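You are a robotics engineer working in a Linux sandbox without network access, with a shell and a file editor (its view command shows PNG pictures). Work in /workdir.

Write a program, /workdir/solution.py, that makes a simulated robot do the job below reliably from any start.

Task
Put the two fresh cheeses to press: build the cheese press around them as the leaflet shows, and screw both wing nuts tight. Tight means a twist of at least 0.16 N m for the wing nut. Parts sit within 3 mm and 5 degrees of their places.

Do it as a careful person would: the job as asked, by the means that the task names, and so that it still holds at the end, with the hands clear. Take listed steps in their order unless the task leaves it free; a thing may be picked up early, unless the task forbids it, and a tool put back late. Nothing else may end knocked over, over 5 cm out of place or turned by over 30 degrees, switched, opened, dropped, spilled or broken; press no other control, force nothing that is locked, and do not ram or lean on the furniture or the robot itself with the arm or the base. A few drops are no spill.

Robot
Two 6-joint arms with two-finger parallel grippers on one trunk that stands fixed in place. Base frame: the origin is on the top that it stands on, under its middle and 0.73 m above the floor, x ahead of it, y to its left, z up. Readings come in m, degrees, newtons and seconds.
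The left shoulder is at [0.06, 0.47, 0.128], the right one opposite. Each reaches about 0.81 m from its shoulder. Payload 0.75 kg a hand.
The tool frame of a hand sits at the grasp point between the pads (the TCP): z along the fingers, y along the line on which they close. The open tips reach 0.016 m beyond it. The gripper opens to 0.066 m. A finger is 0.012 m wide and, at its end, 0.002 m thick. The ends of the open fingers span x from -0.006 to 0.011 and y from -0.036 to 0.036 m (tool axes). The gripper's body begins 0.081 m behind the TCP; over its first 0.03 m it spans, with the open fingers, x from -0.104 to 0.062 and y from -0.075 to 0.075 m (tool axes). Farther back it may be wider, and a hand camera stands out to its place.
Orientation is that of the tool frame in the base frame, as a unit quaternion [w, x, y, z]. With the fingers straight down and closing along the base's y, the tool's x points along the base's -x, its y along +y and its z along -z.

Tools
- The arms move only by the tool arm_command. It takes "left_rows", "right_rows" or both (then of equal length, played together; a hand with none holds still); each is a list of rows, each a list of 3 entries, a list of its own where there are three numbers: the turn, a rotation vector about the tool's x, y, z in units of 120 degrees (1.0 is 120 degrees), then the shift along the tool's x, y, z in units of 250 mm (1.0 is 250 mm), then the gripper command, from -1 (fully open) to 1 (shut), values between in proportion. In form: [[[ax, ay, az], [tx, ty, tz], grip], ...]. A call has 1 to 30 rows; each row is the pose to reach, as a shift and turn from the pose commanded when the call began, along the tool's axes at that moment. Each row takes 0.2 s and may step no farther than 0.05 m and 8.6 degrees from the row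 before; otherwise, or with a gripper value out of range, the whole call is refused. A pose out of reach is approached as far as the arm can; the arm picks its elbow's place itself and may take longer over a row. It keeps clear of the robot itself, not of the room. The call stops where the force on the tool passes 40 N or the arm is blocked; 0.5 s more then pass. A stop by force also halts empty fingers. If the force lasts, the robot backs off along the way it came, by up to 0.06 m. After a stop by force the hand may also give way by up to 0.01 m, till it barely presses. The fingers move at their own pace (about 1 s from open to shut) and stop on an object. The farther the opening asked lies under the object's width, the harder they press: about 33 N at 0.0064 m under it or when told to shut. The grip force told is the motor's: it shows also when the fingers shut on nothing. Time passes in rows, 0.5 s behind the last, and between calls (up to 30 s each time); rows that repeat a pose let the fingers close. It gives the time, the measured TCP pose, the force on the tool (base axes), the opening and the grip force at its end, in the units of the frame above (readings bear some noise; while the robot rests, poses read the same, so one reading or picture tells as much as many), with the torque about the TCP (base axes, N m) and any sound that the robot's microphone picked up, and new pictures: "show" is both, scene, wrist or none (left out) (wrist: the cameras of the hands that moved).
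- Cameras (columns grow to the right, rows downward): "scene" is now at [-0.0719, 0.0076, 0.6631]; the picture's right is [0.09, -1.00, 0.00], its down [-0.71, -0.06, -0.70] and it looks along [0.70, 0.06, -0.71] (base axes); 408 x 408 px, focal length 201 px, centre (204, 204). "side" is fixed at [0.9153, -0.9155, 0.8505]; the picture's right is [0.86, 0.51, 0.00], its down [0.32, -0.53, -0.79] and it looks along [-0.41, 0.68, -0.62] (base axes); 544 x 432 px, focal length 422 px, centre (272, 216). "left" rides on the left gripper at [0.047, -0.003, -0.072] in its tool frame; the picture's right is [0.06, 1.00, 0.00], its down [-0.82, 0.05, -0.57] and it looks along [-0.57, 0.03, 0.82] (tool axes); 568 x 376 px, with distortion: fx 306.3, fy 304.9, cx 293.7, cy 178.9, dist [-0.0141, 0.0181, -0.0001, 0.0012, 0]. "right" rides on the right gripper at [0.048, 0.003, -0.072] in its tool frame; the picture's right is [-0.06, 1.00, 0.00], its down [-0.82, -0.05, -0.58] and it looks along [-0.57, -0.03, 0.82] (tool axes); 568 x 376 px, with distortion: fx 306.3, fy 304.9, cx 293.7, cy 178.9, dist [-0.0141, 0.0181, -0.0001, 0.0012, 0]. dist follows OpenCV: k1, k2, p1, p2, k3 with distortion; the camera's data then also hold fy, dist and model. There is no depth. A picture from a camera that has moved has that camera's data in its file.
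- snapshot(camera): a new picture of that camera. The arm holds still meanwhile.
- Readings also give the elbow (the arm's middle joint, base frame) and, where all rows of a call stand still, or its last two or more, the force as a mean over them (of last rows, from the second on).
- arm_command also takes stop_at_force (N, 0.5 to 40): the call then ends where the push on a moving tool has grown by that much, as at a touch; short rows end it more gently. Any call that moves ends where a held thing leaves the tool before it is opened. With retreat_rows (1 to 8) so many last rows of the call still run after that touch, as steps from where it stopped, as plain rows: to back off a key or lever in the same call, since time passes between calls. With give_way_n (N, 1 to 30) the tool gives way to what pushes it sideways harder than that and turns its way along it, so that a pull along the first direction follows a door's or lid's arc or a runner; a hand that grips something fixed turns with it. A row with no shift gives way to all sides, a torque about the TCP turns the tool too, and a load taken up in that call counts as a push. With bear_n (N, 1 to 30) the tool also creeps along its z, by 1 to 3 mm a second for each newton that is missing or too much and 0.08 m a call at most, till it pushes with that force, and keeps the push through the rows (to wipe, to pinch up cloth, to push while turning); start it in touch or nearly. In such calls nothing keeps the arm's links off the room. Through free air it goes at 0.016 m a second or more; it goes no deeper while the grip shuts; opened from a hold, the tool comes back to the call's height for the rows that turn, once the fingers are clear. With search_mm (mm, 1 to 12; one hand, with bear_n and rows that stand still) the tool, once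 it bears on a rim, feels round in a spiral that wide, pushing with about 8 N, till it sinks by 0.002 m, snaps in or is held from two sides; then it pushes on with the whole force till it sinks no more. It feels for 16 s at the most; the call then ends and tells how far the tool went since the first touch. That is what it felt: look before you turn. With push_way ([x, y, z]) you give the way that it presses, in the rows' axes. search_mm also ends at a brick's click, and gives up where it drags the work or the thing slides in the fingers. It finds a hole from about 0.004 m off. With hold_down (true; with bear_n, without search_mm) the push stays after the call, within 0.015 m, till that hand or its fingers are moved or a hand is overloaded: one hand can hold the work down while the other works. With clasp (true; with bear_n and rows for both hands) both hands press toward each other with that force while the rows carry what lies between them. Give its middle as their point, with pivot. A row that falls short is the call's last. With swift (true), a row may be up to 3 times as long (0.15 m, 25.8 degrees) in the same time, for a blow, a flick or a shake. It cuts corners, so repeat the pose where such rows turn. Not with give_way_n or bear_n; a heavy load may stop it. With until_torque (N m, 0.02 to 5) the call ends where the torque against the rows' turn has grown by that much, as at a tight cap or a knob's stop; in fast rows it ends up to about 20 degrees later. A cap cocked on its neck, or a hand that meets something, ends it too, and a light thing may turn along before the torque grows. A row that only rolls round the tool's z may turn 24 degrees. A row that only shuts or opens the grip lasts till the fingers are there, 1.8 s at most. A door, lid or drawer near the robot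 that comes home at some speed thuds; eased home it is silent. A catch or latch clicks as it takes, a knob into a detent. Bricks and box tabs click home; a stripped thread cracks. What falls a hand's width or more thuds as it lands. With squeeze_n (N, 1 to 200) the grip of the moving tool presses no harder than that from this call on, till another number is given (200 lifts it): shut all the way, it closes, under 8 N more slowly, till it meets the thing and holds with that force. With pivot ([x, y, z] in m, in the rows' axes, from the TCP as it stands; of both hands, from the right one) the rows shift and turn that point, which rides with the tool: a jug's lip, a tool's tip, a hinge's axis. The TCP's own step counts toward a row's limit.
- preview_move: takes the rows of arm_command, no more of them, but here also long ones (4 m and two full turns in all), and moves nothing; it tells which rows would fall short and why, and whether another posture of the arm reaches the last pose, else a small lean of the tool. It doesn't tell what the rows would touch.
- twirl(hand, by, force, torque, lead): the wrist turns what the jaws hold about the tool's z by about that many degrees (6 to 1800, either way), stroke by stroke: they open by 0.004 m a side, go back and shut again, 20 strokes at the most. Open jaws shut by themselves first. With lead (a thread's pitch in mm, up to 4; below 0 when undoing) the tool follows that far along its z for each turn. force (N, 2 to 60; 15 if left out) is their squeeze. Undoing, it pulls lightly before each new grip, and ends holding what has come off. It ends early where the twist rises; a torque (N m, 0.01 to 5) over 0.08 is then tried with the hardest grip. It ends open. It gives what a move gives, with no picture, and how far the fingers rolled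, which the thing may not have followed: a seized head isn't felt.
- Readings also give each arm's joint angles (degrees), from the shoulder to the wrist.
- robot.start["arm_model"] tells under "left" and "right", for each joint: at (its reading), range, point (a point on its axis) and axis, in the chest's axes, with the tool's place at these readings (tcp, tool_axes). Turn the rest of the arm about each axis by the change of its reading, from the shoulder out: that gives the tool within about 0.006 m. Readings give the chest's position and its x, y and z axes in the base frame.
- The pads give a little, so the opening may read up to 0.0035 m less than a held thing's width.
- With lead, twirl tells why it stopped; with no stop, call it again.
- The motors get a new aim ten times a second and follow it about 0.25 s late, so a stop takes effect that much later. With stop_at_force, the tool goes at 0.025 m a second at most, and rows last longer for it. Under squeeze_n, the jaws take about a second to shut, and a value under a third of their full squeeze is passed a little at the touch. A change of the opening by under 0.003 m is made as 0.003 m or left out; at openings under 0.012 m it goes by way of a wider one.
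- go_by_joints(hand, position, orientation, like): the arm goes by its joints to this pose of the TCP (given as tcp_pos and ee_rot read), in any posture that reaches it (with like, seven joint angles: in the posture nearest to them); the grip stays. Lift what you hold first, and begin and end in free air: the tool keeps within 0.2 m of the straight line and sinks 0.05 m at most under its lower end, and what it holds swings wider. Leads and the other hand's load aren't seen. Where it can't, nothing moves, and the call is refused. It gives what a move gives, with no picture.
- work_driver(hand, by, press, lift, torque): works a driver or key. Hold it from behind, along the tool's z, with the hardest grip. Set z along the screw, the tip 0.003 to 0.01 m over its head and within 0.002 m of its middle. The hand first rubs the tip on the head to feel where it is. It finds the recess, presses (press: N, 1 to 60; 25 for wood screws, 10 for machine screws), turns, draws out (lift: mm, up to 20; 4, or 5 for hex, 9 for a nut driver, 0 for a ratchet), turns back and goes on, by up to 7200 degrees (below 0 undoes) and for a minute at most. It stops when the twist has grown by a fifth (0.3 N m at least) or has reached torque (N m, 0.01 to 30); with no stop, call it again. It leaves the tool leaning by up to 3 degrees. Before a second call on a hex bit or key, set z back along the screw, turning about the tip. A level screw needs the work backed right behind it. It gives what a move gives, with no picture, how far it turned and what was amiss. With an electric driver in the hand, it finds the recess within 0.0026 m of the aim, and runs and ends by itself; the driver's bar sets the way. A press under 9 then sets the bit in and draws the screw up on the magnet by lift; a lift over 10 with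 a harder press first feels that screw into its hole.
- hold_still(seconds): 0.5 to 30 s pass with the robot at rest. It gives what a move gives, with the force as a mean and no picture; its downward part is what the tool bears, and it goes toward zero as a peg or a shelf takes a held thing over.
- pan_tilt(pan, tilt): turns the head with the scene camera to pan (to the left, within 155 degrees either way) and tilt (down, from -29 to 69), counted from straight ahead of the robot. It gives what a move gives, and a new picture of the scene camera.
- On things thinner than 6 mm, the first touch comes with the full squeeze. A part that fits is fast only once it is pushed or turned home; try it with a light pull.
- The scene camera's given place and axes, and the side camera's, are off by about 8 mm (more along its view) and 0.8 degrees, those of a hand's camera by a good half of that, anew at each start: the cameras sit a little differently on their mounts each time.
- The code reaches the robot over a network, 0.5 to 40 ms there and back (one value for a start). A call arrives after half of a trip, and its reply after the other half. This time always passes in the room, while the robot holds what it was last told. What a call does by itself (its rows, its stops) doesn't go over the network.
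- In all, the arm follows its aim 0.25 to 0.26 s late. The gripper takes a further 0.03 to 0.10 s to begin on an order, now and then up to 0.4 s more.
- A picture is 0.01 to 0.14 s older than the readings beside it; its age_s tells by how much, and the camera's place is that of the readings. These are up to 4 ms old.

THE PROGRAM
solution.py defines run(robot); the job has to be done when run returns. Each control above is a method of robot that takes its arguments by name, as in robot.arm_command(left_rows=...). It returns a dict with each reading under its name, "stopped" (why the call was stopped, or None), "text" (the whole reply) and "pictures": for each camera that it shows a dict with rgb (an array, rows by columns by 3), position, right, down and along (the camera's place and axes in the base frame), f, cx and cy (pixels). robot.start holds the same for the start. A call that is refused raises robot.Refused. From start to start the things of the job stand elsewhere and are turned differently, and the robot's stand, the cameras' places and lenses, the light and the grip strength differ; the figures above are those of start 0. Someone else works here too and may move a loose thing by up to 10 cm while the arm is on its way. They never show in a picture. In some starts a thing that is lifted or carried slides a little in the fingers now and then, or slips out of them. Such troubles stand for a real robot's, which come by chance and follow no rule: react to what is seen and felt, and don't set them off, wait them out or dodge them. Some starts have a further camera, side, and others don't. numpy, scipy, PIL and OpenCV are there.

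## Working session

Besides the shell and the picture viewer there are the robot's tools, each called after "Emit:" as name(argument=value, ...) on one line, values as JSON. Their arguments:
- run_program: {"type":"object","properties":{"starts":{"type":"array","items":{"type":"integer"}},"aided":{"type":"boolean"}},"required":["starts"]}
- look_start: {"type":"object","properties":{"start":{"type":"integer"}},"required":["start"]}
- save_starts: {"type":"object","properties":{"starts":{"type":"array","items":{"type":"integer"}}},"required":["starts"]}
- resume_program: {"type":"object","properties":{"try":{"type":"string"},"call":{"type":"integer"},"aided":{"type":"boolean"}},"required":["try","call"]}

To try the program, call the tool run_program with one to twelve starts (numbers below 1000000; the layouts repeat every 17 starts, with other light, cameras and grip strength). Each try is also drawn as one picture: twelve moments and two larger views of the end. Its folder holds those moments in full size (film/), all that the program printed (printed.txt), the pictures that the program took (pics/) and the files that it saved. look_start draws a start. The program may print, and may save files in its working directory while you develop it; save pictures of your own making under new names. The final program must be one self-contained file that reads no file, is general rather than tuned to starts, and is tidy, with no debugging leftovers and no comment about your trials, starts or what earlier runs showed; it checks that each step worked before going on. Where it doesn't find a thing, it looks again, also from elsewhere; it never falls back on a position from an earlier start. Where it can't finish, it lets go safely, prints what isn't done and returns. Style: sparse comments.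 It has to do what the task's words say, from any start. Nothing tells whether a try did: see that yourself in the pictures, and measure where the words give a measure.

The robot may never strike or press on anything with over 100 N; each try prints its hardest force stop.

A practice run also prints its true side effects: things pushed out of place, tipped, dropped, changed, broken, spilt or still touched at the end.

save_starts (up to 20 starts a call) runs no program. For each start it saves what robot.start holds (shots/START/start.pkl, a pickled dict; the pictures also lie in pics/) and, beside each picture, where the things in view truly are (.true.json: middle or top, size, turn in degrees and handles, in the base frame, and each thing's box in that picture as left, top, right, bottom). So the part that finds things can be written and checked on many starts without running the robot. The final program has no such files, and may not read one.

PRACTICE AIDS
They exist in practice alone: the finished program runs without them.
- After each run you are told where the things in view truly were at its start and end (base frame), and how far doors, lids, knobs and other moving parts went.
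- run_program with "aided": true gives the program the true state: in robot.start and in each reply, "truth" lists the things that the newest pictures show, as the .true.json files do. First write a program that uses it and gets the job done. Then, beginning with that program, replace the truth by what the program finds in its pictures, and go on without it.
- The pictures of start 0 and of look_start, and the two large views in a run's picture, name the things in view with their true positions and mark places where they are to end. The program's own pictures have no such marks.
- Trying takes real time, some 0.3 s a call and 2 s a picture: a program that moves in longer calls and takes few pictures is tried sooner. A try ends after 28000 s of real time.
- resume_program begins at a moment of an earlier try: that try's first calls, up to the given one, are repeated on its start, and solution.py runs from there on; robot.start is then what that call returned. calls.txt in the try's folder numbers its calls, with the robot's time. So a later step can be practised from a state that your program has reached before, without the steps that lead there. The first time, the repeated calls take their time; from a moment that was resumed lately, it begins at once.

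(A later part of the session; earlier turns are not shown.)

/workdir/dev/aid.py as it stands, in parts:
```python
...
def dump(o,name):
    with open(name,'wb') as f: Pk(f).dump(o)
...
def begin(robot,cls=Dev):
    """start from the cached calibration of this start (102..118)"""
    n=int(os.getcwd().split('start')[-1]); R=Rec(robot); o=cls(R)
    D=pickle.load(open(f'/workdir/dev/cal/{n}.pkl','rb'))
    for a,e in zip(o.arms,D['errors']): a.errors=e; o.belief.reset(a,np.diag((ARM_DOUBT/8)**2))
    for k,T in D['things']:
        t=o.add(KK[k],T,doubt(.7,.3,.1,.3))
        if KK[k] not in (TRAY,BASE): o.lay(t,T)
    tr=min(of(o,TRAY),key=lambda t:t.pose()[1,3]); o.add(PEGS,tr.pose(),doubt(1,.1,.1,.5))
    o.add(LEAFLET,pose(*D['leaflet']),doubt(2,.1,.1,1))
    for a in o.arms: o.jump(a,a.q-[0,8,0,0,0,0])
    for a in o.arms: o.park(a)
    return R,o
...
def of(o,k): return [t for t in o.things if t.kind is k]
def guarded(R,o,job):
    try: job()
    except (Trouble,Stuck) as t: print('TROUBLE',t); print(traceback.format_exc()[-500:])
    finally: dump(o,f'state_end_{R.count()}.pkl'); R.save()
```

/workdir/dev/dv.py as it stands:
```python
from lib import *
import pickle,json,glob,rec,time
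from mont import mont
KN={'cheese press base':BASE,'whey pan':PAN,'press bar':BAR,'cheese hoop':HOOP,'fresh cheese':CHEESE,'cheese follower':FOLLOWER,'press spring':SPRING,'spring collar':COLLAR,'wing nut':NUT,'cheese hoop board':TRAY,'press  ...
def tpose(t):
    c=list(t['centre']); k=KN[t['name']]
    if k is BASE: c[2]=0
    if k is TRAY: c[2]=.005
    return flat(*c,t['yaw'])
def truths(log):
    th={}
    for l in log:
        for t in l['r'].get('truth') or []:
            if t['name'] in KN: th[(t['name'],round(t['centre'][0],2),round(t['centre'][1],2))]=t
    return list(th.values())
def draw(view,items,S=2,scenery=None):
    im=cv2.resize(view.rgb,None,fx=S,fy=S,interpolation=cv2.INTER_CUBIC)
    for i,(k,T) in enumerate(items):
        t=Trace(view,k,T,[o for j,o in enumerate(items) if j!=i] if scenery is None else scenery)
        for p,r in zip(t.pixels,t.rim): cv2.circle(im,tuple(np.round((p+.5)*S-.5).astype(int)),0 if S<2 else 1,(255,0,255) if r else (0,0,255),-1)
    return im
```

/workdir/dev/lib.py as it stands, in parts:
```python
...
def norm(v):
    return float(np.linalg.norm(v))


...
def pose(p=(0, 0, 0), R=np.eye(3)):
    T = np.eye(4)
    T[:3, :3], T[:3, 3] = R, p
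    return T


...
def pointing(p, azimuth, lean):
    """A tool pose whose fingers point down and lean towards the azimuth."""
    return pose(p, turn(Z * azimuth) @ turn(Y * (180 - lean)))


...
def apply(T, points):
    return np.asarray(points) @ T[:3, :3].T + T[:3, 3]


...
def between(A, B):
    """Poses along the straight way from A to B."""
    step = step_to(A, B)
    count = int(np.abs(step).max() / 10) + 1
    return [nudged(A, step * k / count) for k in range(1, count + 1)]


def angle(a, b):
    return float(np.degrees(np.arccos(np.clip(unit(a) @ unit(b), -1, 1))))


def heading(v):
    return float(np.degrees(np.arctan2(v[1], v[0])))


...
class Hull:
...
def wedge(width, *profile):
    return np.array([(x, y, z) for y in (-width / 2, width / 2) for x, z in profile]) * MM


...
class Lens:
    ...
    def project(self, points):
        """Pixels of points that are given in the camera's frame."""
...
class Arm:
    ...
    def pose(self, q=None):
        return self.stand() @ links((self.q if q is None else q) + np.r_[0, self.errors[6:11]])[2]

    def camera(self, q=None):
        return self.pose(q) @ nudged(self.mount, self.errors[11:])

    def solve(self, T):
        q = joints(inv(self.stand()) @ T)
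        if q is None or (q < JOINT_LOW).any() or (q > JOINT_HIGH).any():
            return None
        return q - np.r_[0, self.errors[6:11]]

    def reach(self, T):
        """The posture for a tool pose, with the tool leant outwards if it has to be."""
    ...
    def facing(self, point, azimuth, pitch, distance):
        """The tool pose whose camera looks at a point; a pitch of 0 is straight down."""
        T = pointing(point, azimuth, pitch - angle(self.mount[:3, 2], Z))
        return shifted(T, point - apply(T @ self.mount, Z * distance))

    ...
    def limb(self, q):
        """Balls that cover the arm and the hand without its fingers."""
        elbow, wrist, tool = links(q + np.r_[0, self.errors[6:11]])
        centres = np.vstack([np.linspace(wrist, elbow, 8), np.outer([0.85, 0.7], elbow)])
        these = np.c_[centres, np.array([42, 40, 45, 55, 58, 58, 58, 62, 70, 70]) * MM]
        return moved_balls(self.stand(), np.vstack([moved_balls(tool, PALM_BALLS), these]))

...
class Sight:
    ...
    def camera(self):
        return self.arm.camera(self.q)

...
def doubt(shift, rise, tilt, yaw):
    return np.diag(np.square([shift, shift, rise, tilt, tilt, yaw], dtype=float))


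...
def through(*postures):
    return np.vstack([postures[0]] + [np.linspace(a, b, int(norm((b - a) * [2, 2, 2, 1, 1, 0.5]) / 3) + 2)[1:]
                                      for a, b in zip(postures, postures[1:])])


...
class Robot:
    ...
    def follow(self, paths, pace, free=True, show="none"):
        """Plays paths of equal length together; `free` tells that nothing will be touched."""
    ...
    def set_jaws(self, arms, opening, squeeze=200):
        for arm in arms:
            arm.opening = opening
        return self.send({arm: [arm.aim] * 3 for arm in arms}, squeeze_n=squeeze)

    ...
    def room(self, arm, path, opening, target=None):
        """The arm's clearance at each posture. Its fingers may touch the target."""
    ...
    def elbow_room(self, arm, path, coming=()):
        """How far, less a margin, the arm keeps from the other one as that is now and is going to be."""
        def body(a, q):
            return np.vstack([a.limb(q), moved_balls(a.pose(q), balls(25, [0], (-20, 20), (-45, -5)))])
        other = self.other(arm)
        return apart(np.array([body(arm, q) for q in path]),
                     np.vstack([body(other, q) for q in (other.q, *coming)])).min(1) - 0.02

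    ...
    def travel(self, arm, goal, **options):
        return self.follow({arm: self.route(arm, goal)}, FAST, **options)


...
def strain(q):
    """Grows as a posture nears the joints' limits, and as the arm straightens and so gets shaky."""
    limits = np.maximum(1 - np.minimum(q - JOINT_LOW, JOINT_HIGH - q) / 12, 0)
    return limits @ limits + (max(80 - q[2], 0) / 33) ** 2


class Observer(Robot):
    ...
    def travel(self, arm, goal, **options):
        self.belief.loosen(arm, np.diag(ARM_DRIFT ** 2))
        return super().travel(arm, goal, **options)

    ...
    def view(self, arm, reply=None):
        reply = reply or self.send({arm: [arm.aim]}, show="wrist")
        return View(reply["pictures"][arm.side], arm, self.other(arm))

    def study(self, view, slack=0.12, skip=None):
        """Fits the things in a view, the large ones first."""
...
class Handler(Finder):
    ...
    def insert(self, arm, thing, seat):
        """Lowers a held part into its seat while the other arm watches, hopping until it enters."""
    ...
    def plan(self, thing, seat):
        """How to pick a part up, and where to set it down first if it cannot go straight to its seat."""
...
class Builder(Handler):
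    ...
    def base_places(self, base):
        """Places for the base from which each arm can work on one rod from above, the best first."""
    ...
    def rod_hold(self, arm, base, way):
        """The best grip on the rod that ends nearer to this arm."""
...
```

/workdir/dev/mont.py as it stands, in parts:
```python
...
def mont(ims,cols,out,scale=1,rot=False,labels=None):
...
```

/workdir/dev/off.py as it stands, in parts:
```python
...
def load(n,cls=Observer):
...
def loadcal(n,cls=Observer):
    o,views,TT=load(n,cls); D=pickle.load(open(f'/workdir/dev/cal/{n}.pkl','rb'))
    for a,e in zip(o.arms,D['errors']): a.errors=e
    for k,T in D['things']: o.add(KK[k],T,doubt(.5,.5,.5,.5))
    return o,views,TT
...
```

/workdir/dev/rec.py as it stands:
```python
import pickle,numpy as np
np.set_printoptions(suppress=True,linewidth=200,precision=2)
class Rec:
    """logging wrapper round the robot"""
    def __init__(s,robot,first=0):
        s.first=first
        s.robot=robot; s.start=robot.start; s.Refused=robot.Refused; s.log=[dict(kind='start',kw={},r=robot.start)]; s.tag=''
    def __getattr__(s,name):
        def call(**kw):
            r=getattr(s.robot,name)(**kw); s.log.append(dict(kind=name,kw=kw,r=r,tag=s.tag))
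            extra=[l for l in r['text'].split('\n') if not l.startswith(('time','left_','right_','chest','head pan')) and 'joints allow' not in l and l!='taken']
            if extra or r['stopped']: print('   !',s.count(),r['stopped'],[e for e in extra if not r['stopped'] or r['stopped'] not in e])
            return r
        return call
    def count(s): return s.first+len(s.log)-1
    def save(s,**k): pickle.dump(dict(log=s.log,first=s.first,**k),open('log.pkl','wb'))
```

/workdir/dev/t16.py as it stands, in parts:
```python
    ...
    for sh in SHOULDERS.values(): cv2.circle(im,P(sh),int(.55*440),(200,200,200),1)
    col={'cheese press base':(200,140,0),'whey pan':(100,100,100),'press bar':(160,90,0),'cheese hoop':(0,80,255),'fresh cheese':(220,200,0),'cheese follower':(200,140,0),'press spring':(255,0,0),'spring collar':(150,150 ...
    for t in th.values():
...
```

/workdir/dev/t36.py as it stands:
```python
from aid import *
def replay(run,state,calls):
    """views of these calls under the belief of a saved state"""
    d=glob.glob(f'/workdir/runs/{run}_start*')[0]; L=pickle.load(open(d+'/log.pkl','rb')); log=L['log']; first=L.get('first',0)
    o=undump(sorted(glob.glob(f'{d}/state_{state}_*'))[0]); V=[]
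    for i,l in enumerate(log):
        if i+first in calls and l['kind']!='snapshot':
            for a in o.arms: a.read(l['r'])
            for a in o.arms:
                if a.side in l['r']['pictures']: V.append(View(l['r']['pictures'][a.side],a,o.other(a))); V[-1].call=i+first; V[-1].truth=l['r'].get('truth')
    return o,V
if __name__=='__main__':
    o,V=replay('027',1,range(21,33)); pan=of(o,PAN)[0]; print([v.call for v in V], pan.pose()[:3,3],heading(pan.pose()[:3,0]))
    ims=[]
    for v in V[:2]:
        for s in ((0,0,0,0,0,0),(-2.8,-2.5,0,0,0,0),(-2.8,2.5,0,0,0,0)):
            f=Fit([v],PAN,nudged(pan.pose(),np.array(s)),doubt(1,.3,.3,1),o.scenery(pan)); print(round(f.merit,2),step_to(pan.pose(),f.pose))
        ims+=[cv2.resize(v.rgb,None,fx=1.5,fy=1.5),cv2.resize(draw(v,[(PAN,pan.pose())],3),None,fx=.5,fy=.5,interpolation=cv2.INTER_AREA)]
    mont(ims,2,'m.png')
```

View /workdir/runs/031_start106/film.png

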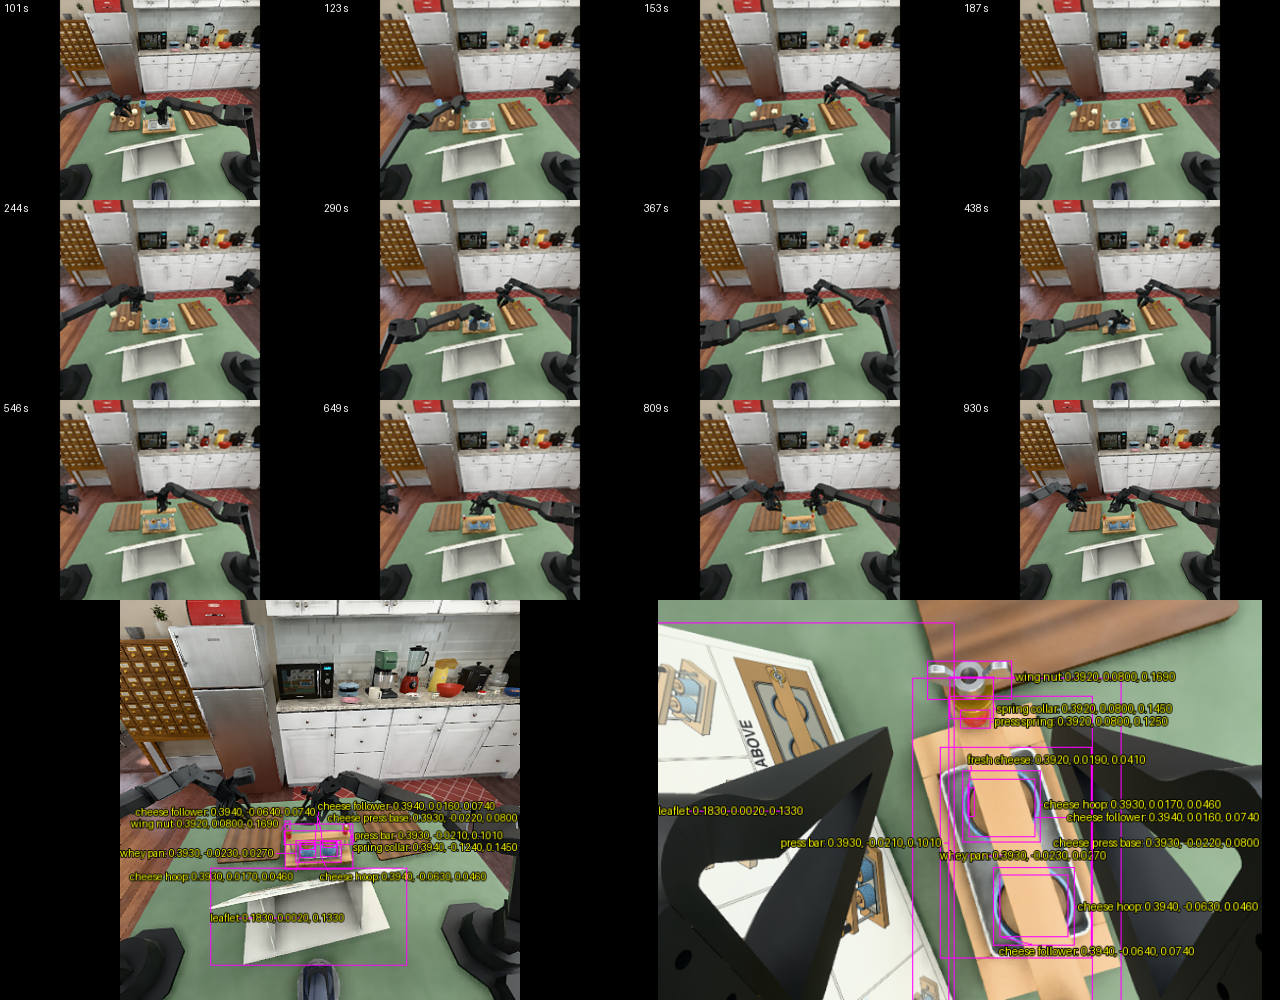

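```bash
cd /workdir/dev; export OMP_NUM_THREADS=1 OPENBLAS_NUM_THREADS=1; cat > t44.py <<'E'
from t36 import *
o,V=replay('031','end',range(96,150))
for v in V: print(v.call,v.arm.side,[(t['centre'],t['tilt']) for t in v.truth if t['name']=='fresh cheese' and t['centre'][2]>.03])
E
python t44.py
cat > t47.py <<'E'
from aid import *
from off import loadcal
import sys,lib
def setup(n):
    o,views,TT=loadcal(n,Builder); D=pickle.load(open(f'cal/{n}.pkl','rb'))
    for t in o.things:
        if t.kind not in (TRAY,BASE): o.lay(t,t.pose())
    tr=min(of(o,TRAY),key=lambda t:t.pose()[1,3]); o.add(PEGS,tr.pose(),doubt(1,.1,.1,.5)); o.add(LEAFLET,pose(*D['leaflet']),doubt(2,.1,.1,1))
    for a in o.arms: a.q=PARKED.astype(float); a.width=.066
    return o
if __name__=='__main__':
  lib.note=lambda *a:None
  for n in map(int,sys.argv[1:]):
    o=setup(n); b=of(o,BASE)[0]; P=o.base_places(b); out=[f'{n} base {(P[0][:2,3]*1000).round() if P else None} {heading(P[0][:3,0]):.0f}']
    try:
        way=[b.pose()]+between(b.pose(),P[0])
        for a in o.arms: o.rod_hold(a,b,way)
    except Trouble as t: out.append('RODS!')
    b.local=P[0]; o.seats[0].thing=b
    for s in o.seats[1:]:
        t=min([t for t in of(o,s.kind) if t.parent is None],key=lambda t:norm(t.pose()[:3,3]-s.pose()[:3,3])); txt=s.kind.name[-4:]; T0=t.pose()
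        for k in range(4):
            log=[]; lib.note=lambda *a:log.append(a)
            try: arm,grip,G,stage=o.plan(t,s)
            except Trouble as e: txt+=f' FAIL{(T0[:3,3]*1000).round()}t{angle(T0[:3,2],Z):.0f} h{log[0][3:]}'; break
            txt+=f' {log[-1][1]:.1f}{arm.side[0]}'
            if stage is None: break
            t.local=stage
        o.put(t,s.parent.thing,s.pose(),doubt(1,1,1,1)); s.thing=t; out.append(txt)
    print(' | '.join(out),flush=True)
E
(python t47.py 102 103 104 105 106 107 108 109 110 > a.txt &  python t47.py 111 112 113 114 115 116 117 118 > b.txt; wait); cat a.txt b.txt
```

```text
96 right []
101 left []
102 left []
108 left [([0.551, 0.188, 0.068], 0)]
111 left [([0.391, -0.064, 0.104], 9)]
113 right [([0.392, -0.061, 0.093], 9)]
114 left [([0.392, -0.061, 0.093], 9)]
120 left [([0.393, -0.064, 0.079], 9)]
121 right [([0.393, -0.063, 0.079], 9)]
124 left [([0.393, -0.063, 0.041], 0)]
125 left [([0.393, -0.063, 0.041], 0)]
126 right [([0.393, -0.063, 0.041], 0)]
130 left [([0.393, -0.063, 0.041], 0)]
131 left [([0.393, -0.063, 0.041], 0)]
136 left [([0.393, -0.063, 0.041], 0), ([0.534, 0.365, 0.068], 0)]
138 left [([0.393, -0.063, 0.041], 0), ([0.393, 0.015, 0.106], 9)]
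140 right [([0.393, -0.063, 0.041], 0), ([0.393, 0.016, 0.091], 9)]
141 left [([0.393, -0.063, 0.041], 0), ([0.393, 0.016, 0.091], 9)]
145 left [([0.393, -0.063, 0.041], 0), ([0.393, 0.015, 0.078], 9)]
146 right [([0.393, -0.063, 0.041], 0), ([0.393, 0.015, 0.078], 9)]
149 left [([0.393, -0.063, 0.041], 0), ([0.392, 0.019, 0.041], 0)]
102 base [380.  80.] 75 |  pan FAIL[ 465. -287.   19.]t0 h(18, 0) | hoop 4.0l | hoop 3.8l | eese 2.5l | eese 1.8l | ower 2.2l | ower 1.3l | bar FAIL[ 440. -102.   16.]t8 h(5, 1) | ring 16.5r | ring 2.2r | llar 17.0r | llar 1.8r |  nut 7.2r |  nut 3.7r
103 base [380.  50.] 90 | RODS! |  pan 2.7r | hoop FAIL[620. 288.  33.]t0 h(7, 6) | hoop FAIL[634. 387.  34.]t0 h(15, 4) | eese FAIL[526. 219.  23.]t23 h(4, 10) | eese FAIL[538. 401.  25.]t0 h(13, 8) | ower FAIL[411. 355.  28.]t0 h(13, 10) | ower FAIL[442. 446.  28.]t0 h(13, 8) | bar FAIL[ 471. -117.   15.]t23 h(0, 0) | ring 5.0r | ring 1.5r | llar 6.2r | llar 1.8r |  nut 3.6r |  nut 3.9r
104 base [360. -20.] 90 |  pan FAIL[ 384. -461.   18.]t0 h(18, 2) | hoop 5.9l | hoop 2.3l | eese 2.2l | eese 2.0l | ower 1.9l | ower 1.5l | bar FAIL[ 470. -270.   18.]t0 h(9, 1) | ring FAIL[ 525. -431.   24.]t0 h(14, 27) | ring 3.4r | llar FAIL[ 520. -381.   14.]t0 h(11, 27) | llar 1.5r |  nut FAIL[ 380. -333.   18.]t91 h(16, 19) |  nut 1.1r
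105 base [400.  30.] 90 |  pan FAIL[ 388. -333.   19.]t0 h(18, 0) | hoop 18.3l | hoop 8.4l | eese 3.2l | eese 2.3l | ower 2.7l | ower 1.5l | bar 5.9r | ring 5.3r | ring 1.6r | llar 5.1r | llar 2.0r |  nut 3.8r |  nut 2.0r
106 base [390. -20.] 90 |  pan 2.0r | hoop 4.2l | hoop 3.4l | eese 2.3l | eese 2.3l | ower 2.1l | ower 1.6l | bar 2.6r | ring 2.8r | ring 3.1r | llar 3.3r | llar 1.8r |  nut 6.9r 2.7r |  nut FAIL[ 594. -480.    8.]t90 h(0, 26)
107 base [380. -30.] 85 |  pan 2.0r | hoop 8.6l 3.4r | hoop 8.9l 3.4r | eese 9.0l 3.6r | eese 8.7l 3.4r | ower 8.3l 2.7r | ower 2.2l | bar 2.1r | ring 2.7r | ring 1.8r | llar 3.2r | llar 1.4r |  nut 4.6r |  nut 9.0r 3.2r
108 base [390.  40.] 90 |  pan FAIL[ 450. -351.   20.]t0 h(18, 2) | hoop 3.4l | hoop 1.9l | eese 1.8l | eese 1.4l | ower 1.6l | ower 1.2l | bar FAIL[ 527. -172.   19.]t0 h(9, 3) | ring 9.2r 3.5l | ring 1.7r | llar 10.4r 4.1l | llar 2.5r |  nut FAIL[ 475. -114.    8.]t90 h(0, 21) |  nut 2.0r
109 base [400.  20.] 90 |  pan 2.4r | hoop FAIL[610. 275.  34.]t0 h(13, 6) | hoop FAIL[667. 468.  31.]t12 h(16, 4) | eese FAIL[499. 247.  25.]t0 h(10, 11) | eese FAIL[508. 425.  25.]t0 h(13, 8) | ower FAIL[423. 265.  28.]t0 h(12, 12) | ower 2.6l | bar 4.2r | ring 3.7r | ring 1.9r | llar 4.5r | llar 2.3r |  nut 4.1r |  nut FAIL[ 475. -376.   10.]t82 h(0, 19)
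110 base [400.  20.] 90 |  pan FAIL[ 473. -296.   19.]t0 h(18, 2) | hoop 2.3l | hoop 5.3l | eese 2.2l | eese 1.8l | ower 1.9l | ower 1.4l | bar FAIL[ 484. -159.   19.]t0 h(3, 3) | ring FAIL[ 641. -207.   25.]t0 h(10, 27) | ring 1.9r | llar FAIL[ 627. -291.   15.]t0 h(9, 27) | llar 1.8r |  nut FAIL[ 492. -215.   18.]t90 h(13, 19) |  nut FAIL[ 539. -386.    8.]t95 h(0, 27)
111 base [420.  40.] 90 |  pan FAIL[ 438. -349.   19.]t0 h(18, 2) | hoop 2.3l | hoop 1.9l | eese 1.9l | eese 2.6l | ower 1.7l | ower 1.3l | bar FAIL[ 533. -174.   19.]t0 h(0, 3) | ring FAIL[ 600. -305.   25.]t0 h(15, 27) | ring 2.0r | llar FAIL[ 659. -288.   15.]t0 h(8, 27) | llar 1.9r |  nut FAIL[ 462. -123.    9.]t87 h(0, 19) |  nut 6.9r
112 base [380. -60.] 90 | RODS! |  pan FAIL[ 385. -398.   19.]t0 h(18, 1) | hoop 3.6l | hoop 3.2l | eese 2.8l | eese 2.7l | ower 2.9l | ower 2.0l | bar FAIL[ 513. -275.   19.]t0 h(0, 0) | ring FAIL[ 552. -470.   25.]t0 h(15, 27) | ring 2.1r | llar FAIL[ 587. -418.   15.]t0 h(11, 27) | llar 2.0r |  nut FAIL[ 585. -339.   20.]t0 h(7, 19) |  nut 3.6r
113 base [380. -40.] 95 |  pan FAIL[ 474. -396.   19.]t0 h(16, 1) | hoop 2.6l | hoop 3.2l | eese 2.9l | eese 2.5l | ower 2.7l | ower 1.6l | bar FAIL[ 524. -239.   19.]t0 h(6, 1) | ring 9.7r 2.7l | ring 3.1r | llar 10.7r 3.2l | llar 2.4r |  nut 10.5r 3.2l |  nut 7.3r
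114 base [350.  20.] 90 |  pan FAIL[ 354. -407.   19.]t0 h(18, 2) | hoop 1.5l | hoop 1.8l | eese 1.7l | eese 1.4l | ower 1.5l | ower 1.2l | bar 3.4r | ring 8.0r 2.5l | ring 1.2r | llar 9.3r 3.1l | llar 1.6r |  nut 9.0r 4.3r |  nut 5.0r
115 base [400. -30.] 95 |  pan 2.0r | hoop 11.7l 5.3r | hoop 10.8l 4.5r | eese 11.1l 5.4r | eese 11.2l 5.2r | ower 11.1l 4.5r | ower 3.7l | bar 2.7r | ring 2.8r | ring 1.3r | llar 3.4r | llar 2.0r |  nut FAIL[ 426. -228.    8.]t95 h(0, 29) |  nut 3.3r
116 base [380.  60.] 85 |  pan 3.2r | hoop FAIL[617. 286.  33.]t0 h(12, 2) | hoop FAIL[675. 399.  33.]t0 h(13, 3) | eese FAIL[514. 313.  25.]t0 h(11, 7) | eese FAIL[504. 459.  25.]t0 h(13, 6) | ower FAIL[409. 331.  28.]t0 h(12, 11) | ower 2.4l | bar FAIL[ 443. -138.   18.]t0 h(9, 0) | ring 11.8r | ring 1.8r | llar 4.2r | llar 1.7r |  nut 4.3r |  nut FAIL[ 591. -380.   10.]t90 h(0, 19)
117 base [390. -40.] 90 |  pan FAIL[ 428. -394.   19.]t0 h(17, 1) | hoop 11.0l 4.0l | hoop 11.3l 5.7l | eese 4.3l | eese 2.6l | ower 4.2l | ower 1.8l | bar 2.4r | ring 9.2r 2.9l | ring 1.5r | llar 10.6r 3.4l | llar 1.9r |  nut 10.9r 3.2l |  nut 4.0r
118 base [420.  20.] 90 |  pan FAIL[ 466. -391.   17.]t5 h(18, 2) | hoop 2.8l | hoop 3.4l | eese 3.1l | eese 2.2l | ower 2.9l | ower 1.5l | bar FAIL[ 530. -171.   19.]t0 h(9, 1) | ring 14.5r 8.1l | ring 3.3r | llar 16.3r 8.9l | llar 2.3r |  nut 20.4r 15.6r |  nut FAIL[ 672. -251.   18.]t91 h(0, 25)/workdir/dev/lib.py:371: RuntimeWarning: invalid value encountered in arccos
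  np.arccos((a * a + c * c - b * b) / (2 * a * c)),
/workdir/dev/lib.py:372: RuntimeWarning: invalid value encountered in arccos
  np.arccos((a * a + b * b - c * c) / (2 * a * b))])
```

```bash
cat > /workdir/solution.py <<'E'
import sys; sys.path.insert(0,'/workdir/dev')
from aid import *
def run(robot):
    R,o=begin(robot)
    def job():
        L,Rt=o.left,o.right
        # left camera looks down at the right hand
        best=None
        for az in range(0,360,15):
            for pitch in (10,20,30):
                q=L.solve(L.facing(np.array([.42,-.03,.2]),az,pitch,.27))
                if q is not None:
                    c=strain(q)+pitch/20
                    if best is None or c<best[0]: best=(c,q,az,pitch)
        print(best)
        o.travel(L,best[1]); V=[]
        v=o.view(L); o.study(v); V.append((v.rgb,v.camera(),None,None))
        for lean,width in ((90,.066),(60,.02)):
            o.set_jaws([Rt],width)
            T0=pointing((.45,.07,.22-(90-lean)*.001),70,lean)
            q0=Rt.reach(T0); print(q0)
            for k,roll in enumerate(range(-150,151,20 if lean==90 else 30)):
                q=q0.copy(); q[5]=roll
                try: o.travel(Rt,q) if k==0 else o.follow({Rt:through(Rt.q,q)},FAST)
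                except Trouble as t: print(t); break
                v=o.view(L); V.append((v.rgb,v.camera(),Rt.q.copy(),Rt.width))
        pickle.dump((V,Rt,L),open('hand.pkl','wb'))
    guarded(R,o,job)
E
cd /workdir/dev; export OMP_NUM_THREADS=1 OPENBLAS_NUM_THREADS=1; cat > t48.py <<'E'
from t47 import *
o=setup(106); L,Rt=o.left,o.right
for d in (.27,.33):
  for az in range(0,360,15):
    for pitch in (10,20,30,45):
        q=L.solve(L.facing(np.array([.42,-.03,.2]),az,pitch,d))
        if q is not None: 
            L.q=q; q0=Rt.reach(pointing((.45,.07,.22),70,90)); print(d,az,pitch,round(strain(q),2),q0.round(),o.room(Rt,[q0],.066),o.elbow_room(Rt,[q0]))
E
python t48.py | head -30
```

```text
(no output)
```

```bash
cd /workdir/dev; export OMP_NUM_THREADS=1 OPENBLAS_NUM_THREADS=1; cat > t48.py <<'E'
from t47 import *
o=setup(107); L,Rt=o.left,o.right
for tcp,az0 in (((.5,-.02,.27),45),((.55,-.1,.25),30),((.4,.05,.3),60)):
  T0=pointing(tcp,az0,90); q0=Rt.reach(T0); c=apply(T0,-Z*.11); print(q0.round(),c)
  for d in (.27,.33):
   for az in range(0,360,20):
    for pitch in (30,45,60,75):
        q=L.solve(L.facing(c,az,pitch,d))
        if q is not None: 
            L.q=q; off=angle(L.camera()[:3,2],T0[:3,2]); e=o.elbow_room(Rt,[q0])[0]
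            if abs(off-90)<25 and e>.02 and o.room(L,[q],.066)[0]>.02: print(d,az,pitch,round(strain(q),2),round(off),o.room(Rt,[q0],.066),e)
E
python t48.py | head -30
```

```text
Traceback (most recent call last):
  File "/workdir/dev/t48.py", line 4, in <module>
    T0=pointing(tcp,az0,90); q0=Rt.reach(T0); c=apply(T0,-Z*.11); print(q0.round(),c)
                                ~~~~~~~~^^^^
  File "/workdir/dev/lib.py", line 460, in reach
    raise Trouble("a place is out of reach")
lib.Trouble: a place is out of reach
```

```bash
cd /workdir/dev; export OMP_NUM_THREADS=1 OPENBLAS_NUM_THREADS=1; cat > t48.py <<'E'
from t47 import *
o=setup(107); L,Rt=o.left,o.right
for tcp in ((.42,-.15,.19),(.4,-.1,.19)):
  T0=pointing(tcp,45,0); q0=Rt.reach(T0); c=apply(T0,-Z*.11); print(q0.round(),c)
  for d in (.27,.33):
   for az in range(0,360,20):
    for pitch in (70,80,90):
        q=L.solve(L.facing(c,az,pitch,d))
        if q is not None: 
            L.q=q; off=angle(L.camera()[:3,2],T0[:3,2]); e=o.elbow_room(Rt,[q0])[0]
            if e>.02 and o.room(L,[q],.066)[0]>.02: print(d,az,pitch,round(strain(q),2),round(off),o.room(Rt,[q0],.066),e)
E
python t48.py | head -30
```

```text
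[41. 25. 62.  1. 93. -6.] [ 0.42 -0.15  0.3 ]
0.27 260 90 0.8 90 [0.03] 0.03639509326777869
0.27 280 80 0.25 80 [0.03] 0.04172287866071388
0.27 280 90 0.0 90 [0.03] 0.047598946570057574
0.27 300 70 1.26 70 [0.03] 0.055556679990901234
0.27 300 80 0.05 80 [0.03] 0.05583032696220007
0.27 300 90 0.0 90 [0.03] 0.06118751229565288
0.27 320 80 0.35 80 [0.03] 0.06378885446348968
0.27 320 90 0.0 90 [0.03] 0.06908980735064761
0.27 340 90 1.25 90 [0.03] 0.06720997762499716
0.33 260 80 2.51 80 [0.03] 0.08988831378656163
0.33 260 90 0.35 90 [0.03] 0.09461728505789967
0.33 280 70 1.13 70 [0.03] 0.10199590169441052
0.33 280 80 0.02 80 [0.03] 0.10152693508862466
0.33 280 90 0.0 90 [0.03] 0.10620444136690109
0.33 300 70 0.48 70 [0.03] 0.11404740325715894
0.33 300 80 0.0 80 [0.03] 0.11428377438355415
0.33 300 90 0.0 90 [0.03] 0.11881904038135509
0.33 320 70 1.53 70 [0.03] 0.12249775612594956
0.33 320 80 0.06 80 [0.03] 0.12355112612078013
0.33 320 90 0.0 90 [0.03] 0.12811858758527858
0.33 340 90 0.88 90 [0.03] 0.11863445925665055
[47. 31. 53.  1. 97.  0.] [ 0.4 -0.1  0.3]
0.27 260 80 0.9 80 [0.03] 0.030122311913931204
0.27 260 90 0.13 90 [0.03] 0.036395093267781384
0.27 280 70 0.61 70 [0.03] 0.042334663780195306
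0.27 280 80 0.0 80 [0.03] 0.04172287866060545
0.27 280 90 0.0 90 [0.03] 0.04759894656999365
0.27 300 70 0.26 70 [0.03] 0.0555566799906657
0.27 300 80 0.0 80 [0.03] 0.055830326961967255
```

```bash
cat > /workdir/solution.py <<'E'
import sys; sys.path.insert(0,'/workdir/dev')
from aid import *
def run(robot):
    R,o=begin(robot)
    def job():
        L,Rt=o.left,o.right; V=[]
        T0=pointing((.42,-.15,.19),45,0); q0=Rt.reach(T0); c=apply(T0,-Z*.085)
        o.travel(L,L.solve(L.facing(c,310,90,.3)))
        v=o.view(L); V.append((v.rgb,v.camera(),None,None))
        for width in (.066,.02):
            o.set_jaws([Rt],width)
            for k,roll in enumerate(range(-160,161,20) if width>.05 else range(150,-151,-60)):
                q=q0.copy(); q[5]=roll
                o.travel(Rt,q) if k==0 else o.follow({Rt:through(Rt.q,q)},FAST)
                v=o.view(L); V.append((v.rgb,v.camera(),Rt.q.copy(),Rt.width))
        pickle.dump((V,Rt,L),open('hand.pkl','wb'))
    guarded(R,o,job)
E
```

```text
(no output)
```

Emit:
run_program(starts=[107], aided=true)

```text
start 107: the program ran to its end; ended at 90 s after 55 calls; force stops 0; side effects: none; picture: runs/032_start107/film.png
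truly, at the start (base frame, m): cheese press base middle [0.476, -0.056, 0.08], turned -26.0 degrees; whey pan middle [0.436, -0.448, 0.019], turned 91.0 degrees; press bar middle [0.479, -0.261, 0.019], turned -179.0 degrees; cheese hoop middle [0.386, 0.373, 0.03], turned 68.0 degrees; fresh cheese middle [0.588, 0.167, 0.025], turned -66.0 degrees; cheese follower middle [0.426, 0.193, 0.028], turned 86.0 degrees; press spring middle [0.532, -0.463, 0.025], turned 102.0 degrees; spring collar middle [0.554, -0.383, 0.015], turned 94.0 degrees; cheese hoop middle [0.653, 0.335, 0.034], turned 31.0 degrees; fresh cheese middle [0.506, 0.292, 0.025], turned -173.0 degrees; cheese follower middle [0.432, 0.293, 0.028], turned 86.0 degrees; press spring middle [0.664, -0.438, 0.025], turned 99.0 degrees; spring collar middle [0.51, -0.39, 0.015], turned 103.0 degrees; wing nut middle [0.637, -0.369, 0.018], turned 120.0 degrees; wing nut middle [0.495, -0.205, 0.008], turned -164.0 degrees; leaflet middle [0.188, 0.027, 0.133], turned 82.0 degrees
truly, at the end (base frame, m): cheese press base middle [0.476, -0.056, 0.08], turned -26.0 degrees; whey pan middle [0.436, -0.448, 0.019], turned 91.0 degrees; press bar middle [0.479, -0.261, 0.019], turned -179.0 degrees; cheese hoop middle [0.386, 0.373, 0.03], turned 68.0 degrees; fresh cheese middle [0.588, 0.167, 0.025], turned -66.0 degrees; cheese follower middle [0.426, 0.193, 0.028], turned 86.0 degrees; press spring middle [0.532, -0.463, 0.025], turned 102.0 degrees; spring collar middle [0.554, -0.383, 0.015], turned 94.0 degrees; cheese hoop middle [0.653, 0.335, 0.034], turned 31.0 degrees; fresh cheese middle [0.506, 0.292, 0.025], turned -173.0 degrees; cheese follower middle [0.432, 0.293, 0.028], turned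 86.0 degrees; press spring middle [0.664, -0.438, 0.025], turned 99.0 degrees; spring collar middle [0.51, -0.39, 0.015], turned 103.0 degrees; wing nut middle [0.637, -0.369, 0.018], turned 120.0 degrees; wing nut middle [0.495, -0.205, 0.008], turned -164.0 degrees; leaflet middle [0.188, 0.027, 0.133], turned 82.0 degrees
```

```bash
cd /workdir/dev; export OMP_NUM_THREADS=1 OPENBLAS_NUM_THREADS=1; cat > t49.py <<'E'
from aid import *
V,Rt,L=pickle.load(open('/workdir/runs/032_start107/hand.pkl','rb'))
ims=[]
for rgb,cam,q,w in [V[i] for i in (1,3,5,7,9,11,13,15)]:
    im=cv2.resize(np.uint8(255*(rgb/255.)**.55),None,fx=2,fy=2,interpolation=cv2.INTER_CUBIC); T=Rt.pose(q)
    for b in Rt.limb(q):
        p=apply(inv(cam),b[:3]); c=L.lens.project(p)*2
        cv2.circle(im,tuple(c.astype(int)),max(1,int(b[3]/p[2]*612)),(255,0,255),1)
    ims.append(im[:,250:850])
mont(ims,4,'m.png')
im=cv2.imread('m.png'); cv2.imwrite('m.png',cv2.resize(im,None,fx=.8,fy=.8,interpolation=cv2.INTER_AREA))
E
python t49.py
```

```text
(no output)
```

View /workdir/dev/m.png

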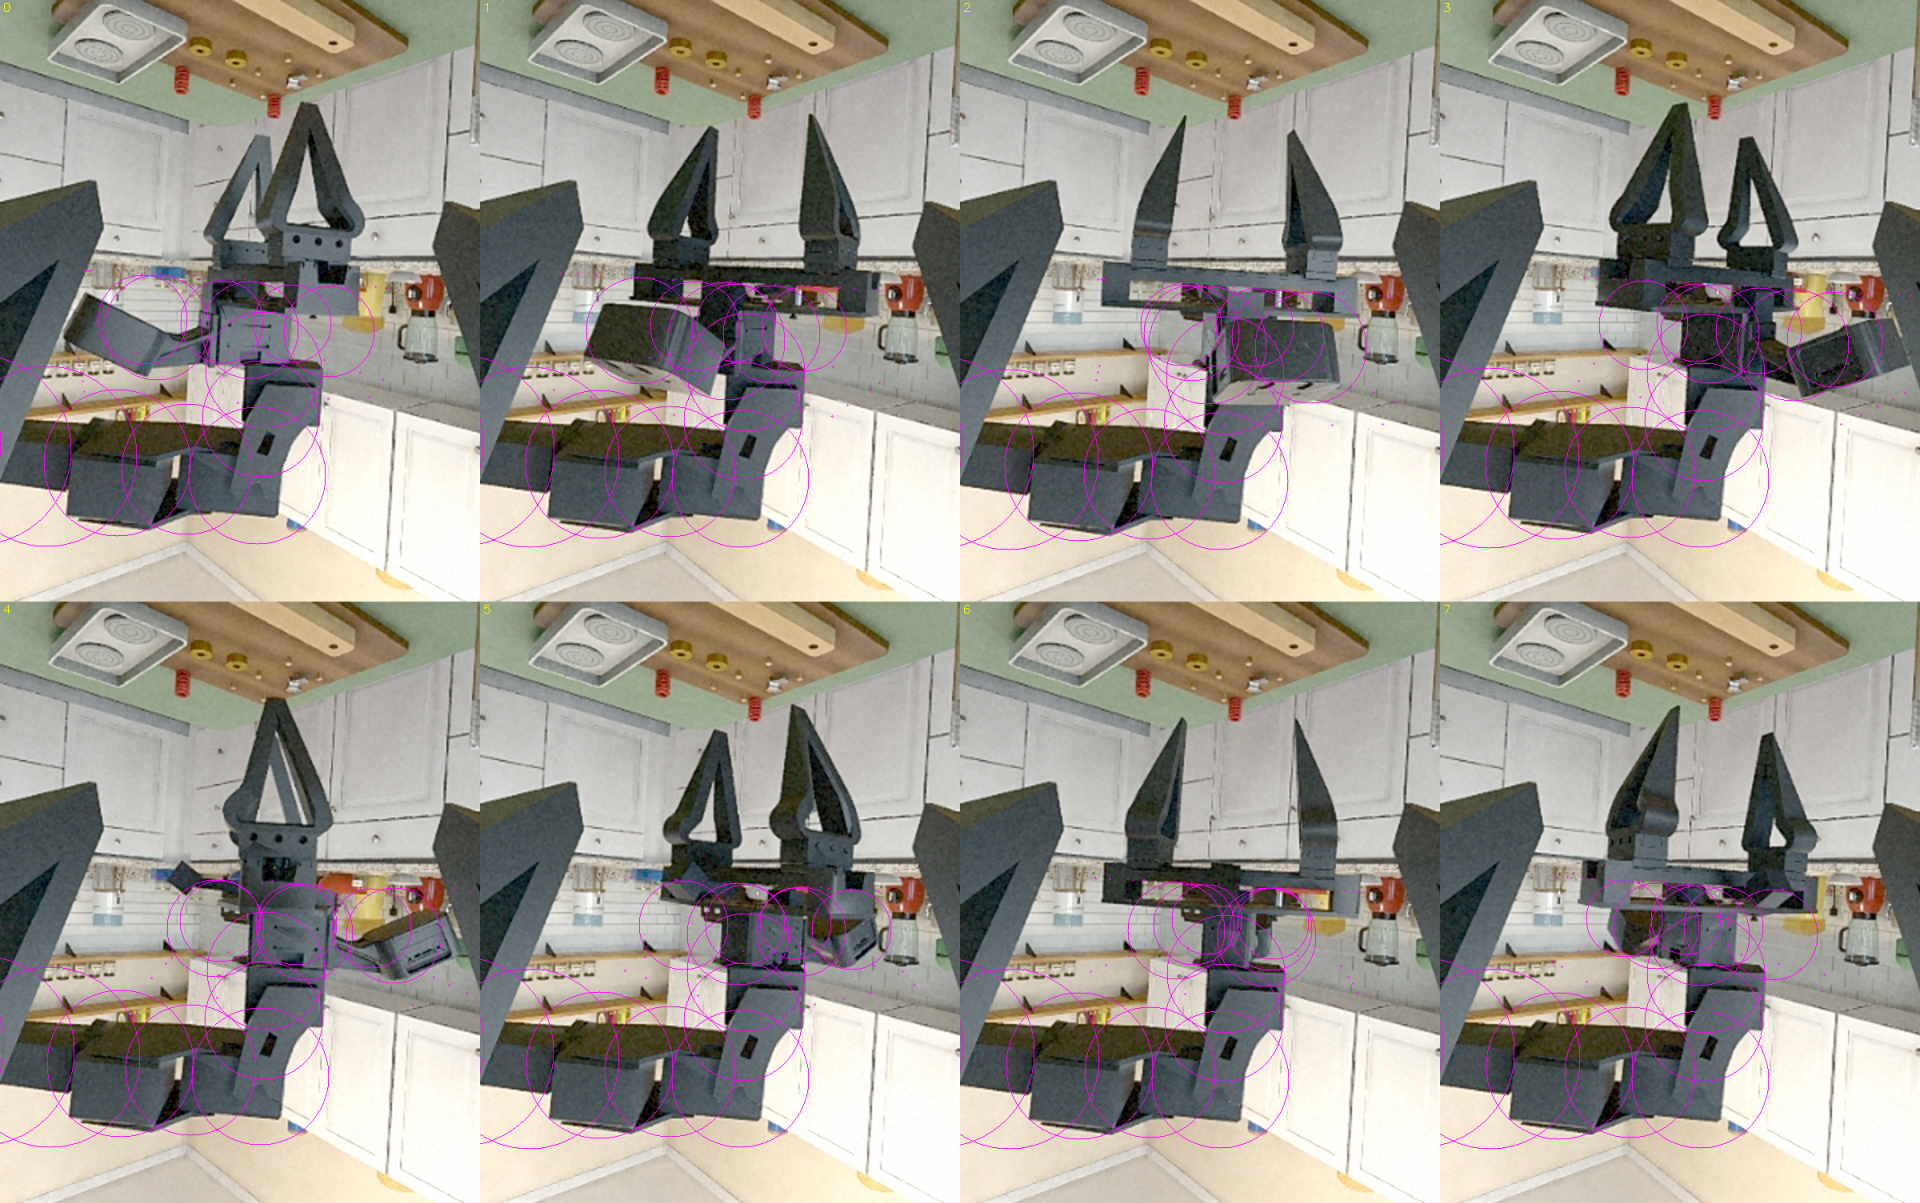

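```bash
cd /workdir/dev; export OMP_NUM_THREADS=1 OPENBLAS_NUM_THREADS=1; cat > t50.py <<'E'
from aid import *
V,Rt,L=pickle.load(open('/workdir/runs/032_start107/hand.pkl','rb'))
bg=cv2.GaussianBlur(V[0][0].astype(np.float32),(0,0),.7)
xs=np.arange(-130,90,1.5); ys=np.arange(-90,90,1.5); zs=np.arange(-160,25,1.5)
G=np.stack(np.meshgrid(xs,ys,zs,indexing='ij'),-1).reshape(-1,3).astype(np.float32)*MM
out=[]
for sel in (V[1:18],):
    miss=np.zeros(len(G),np.int8)
    for rgb,cam,q,w in sel:
        im=cv2.GaussianBlur(rgb.astype(np.float32),(0,0),.7)
        free=(np.abs(im-bg).max(2)<22)&((bg.max(2)>75)); free=cv2.erode(free.astype(np.uint8),np.ones((2,2)))
        px=np.rint(L.lens.project(apply(inv(cam)@Rt.pose(q),G))).astype(int).clip(0,L.lens.size-1)
        miss+=free[px[:,1],px[:,0]].astype(np.int8)
    O=(miss<1).reshape(len(xs),len(ys),len(zs))
def grid(m,a,b):
    im=cv2.resize(np.uint8(255-np.clip(m,0,1)*120-np.clip(m,0,30)*4),None,fx=4,fy=4,interpolation=cv2.INTER_NEAREST); im=np.dstack([im]*3)
    for v in range(-160,100,20):
        if a[0]<=v<=a[-1]: r=int((v-a[0])/1.5*4+2); im[r]=(255,0,0); cv2.putText(im,str(v),(0,r),0,.4,(0,0,255))
        if b[0]<=v<=b[-1]: c=int((v-b[0])/1.5*4+2); im[:,c]=(255,0,0); cv2.putText(im,str(v),(c,12),0,.4,(0,0,255))
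    return cv2.copyMakeBorder(im,0,500-im.shape[0],0,590-im.shape[1],0)
zi=lambda z:int((z+160)/1.5)
ims=[grid(O.sum(1).T,zs,xs),grid(O.sum(0).T,zs,ys)]+[grid(O[:,:,zi(a):zi(b)].sum(2).T,ys,xs) for a,b in((-80,-62),(-97,-80),(-125,-100),(-145,-125))]
mont(ims,3,'m.png')
E
python t50.py
```

```text
(no output)
```

View /workdir/dev/m.png

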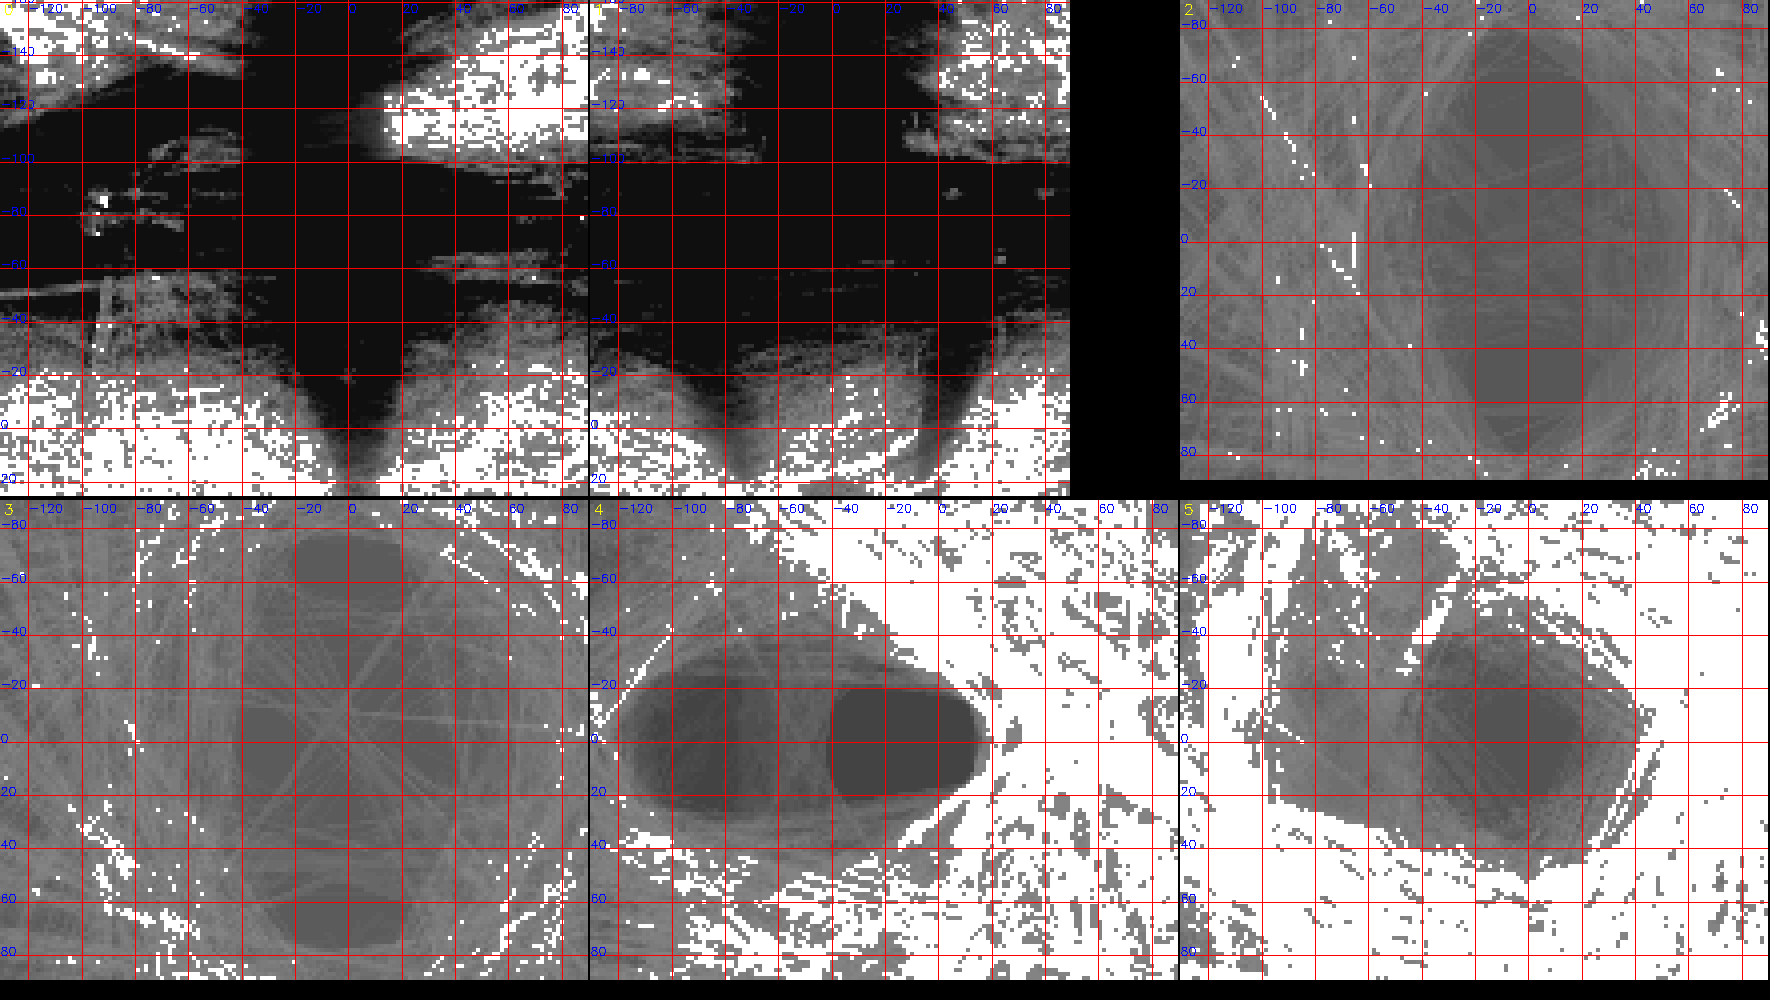

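```bash
cd /workdir/dev; export OMP_NUM_THREADS=1 OPENBLAS_NUM_THREADS=1; cat > t49.py <<'E'
from aid import *
V,Rt,L=pickle.load(open('/workdir/runs/032_start107/hand.pkl','rb'))
def box(x,y,z): return np.array(list(product(x,(-y,y),z)))*MM
B=[box((-23,23),76,(-70,-100)),box((-42,20),23,(-100,-140)),wedge(56,(-40,-112),(-40,-135),(-80,-142),(-124,-120),(-108,-92)),wedge(26,(20,-80),(20,-95),(50,-90),(63,-80),(50,-66))]
ims=[]
for rgb,cam,q,w in [V[i] for i in (1,5,9,10,14,17)]:
    S=3; im=cv2.resize(np.uint8(255*(rgb/255.)**.5),None,fx=S,fy=S,interpolation=cv2.INTER_CUBIC); T=inv(cam)@Rt.pose(q)
    for b,c in zip(B,((255,0,255),(255,255,0),(0,255,0),(255,0,0))):
        h=Hull(b)
        for a,e in zip(h.a,h.b): cv2.line(im,*[tuple(((L.lens.project(apply(T,p))+.5)*S).astype(int)) for p in (a,e)],c,1)
    ims.append(im[280:680,430:1290])
mont(ims,2,'m.png')
E
python t49.py
```

```text
(no output)
```

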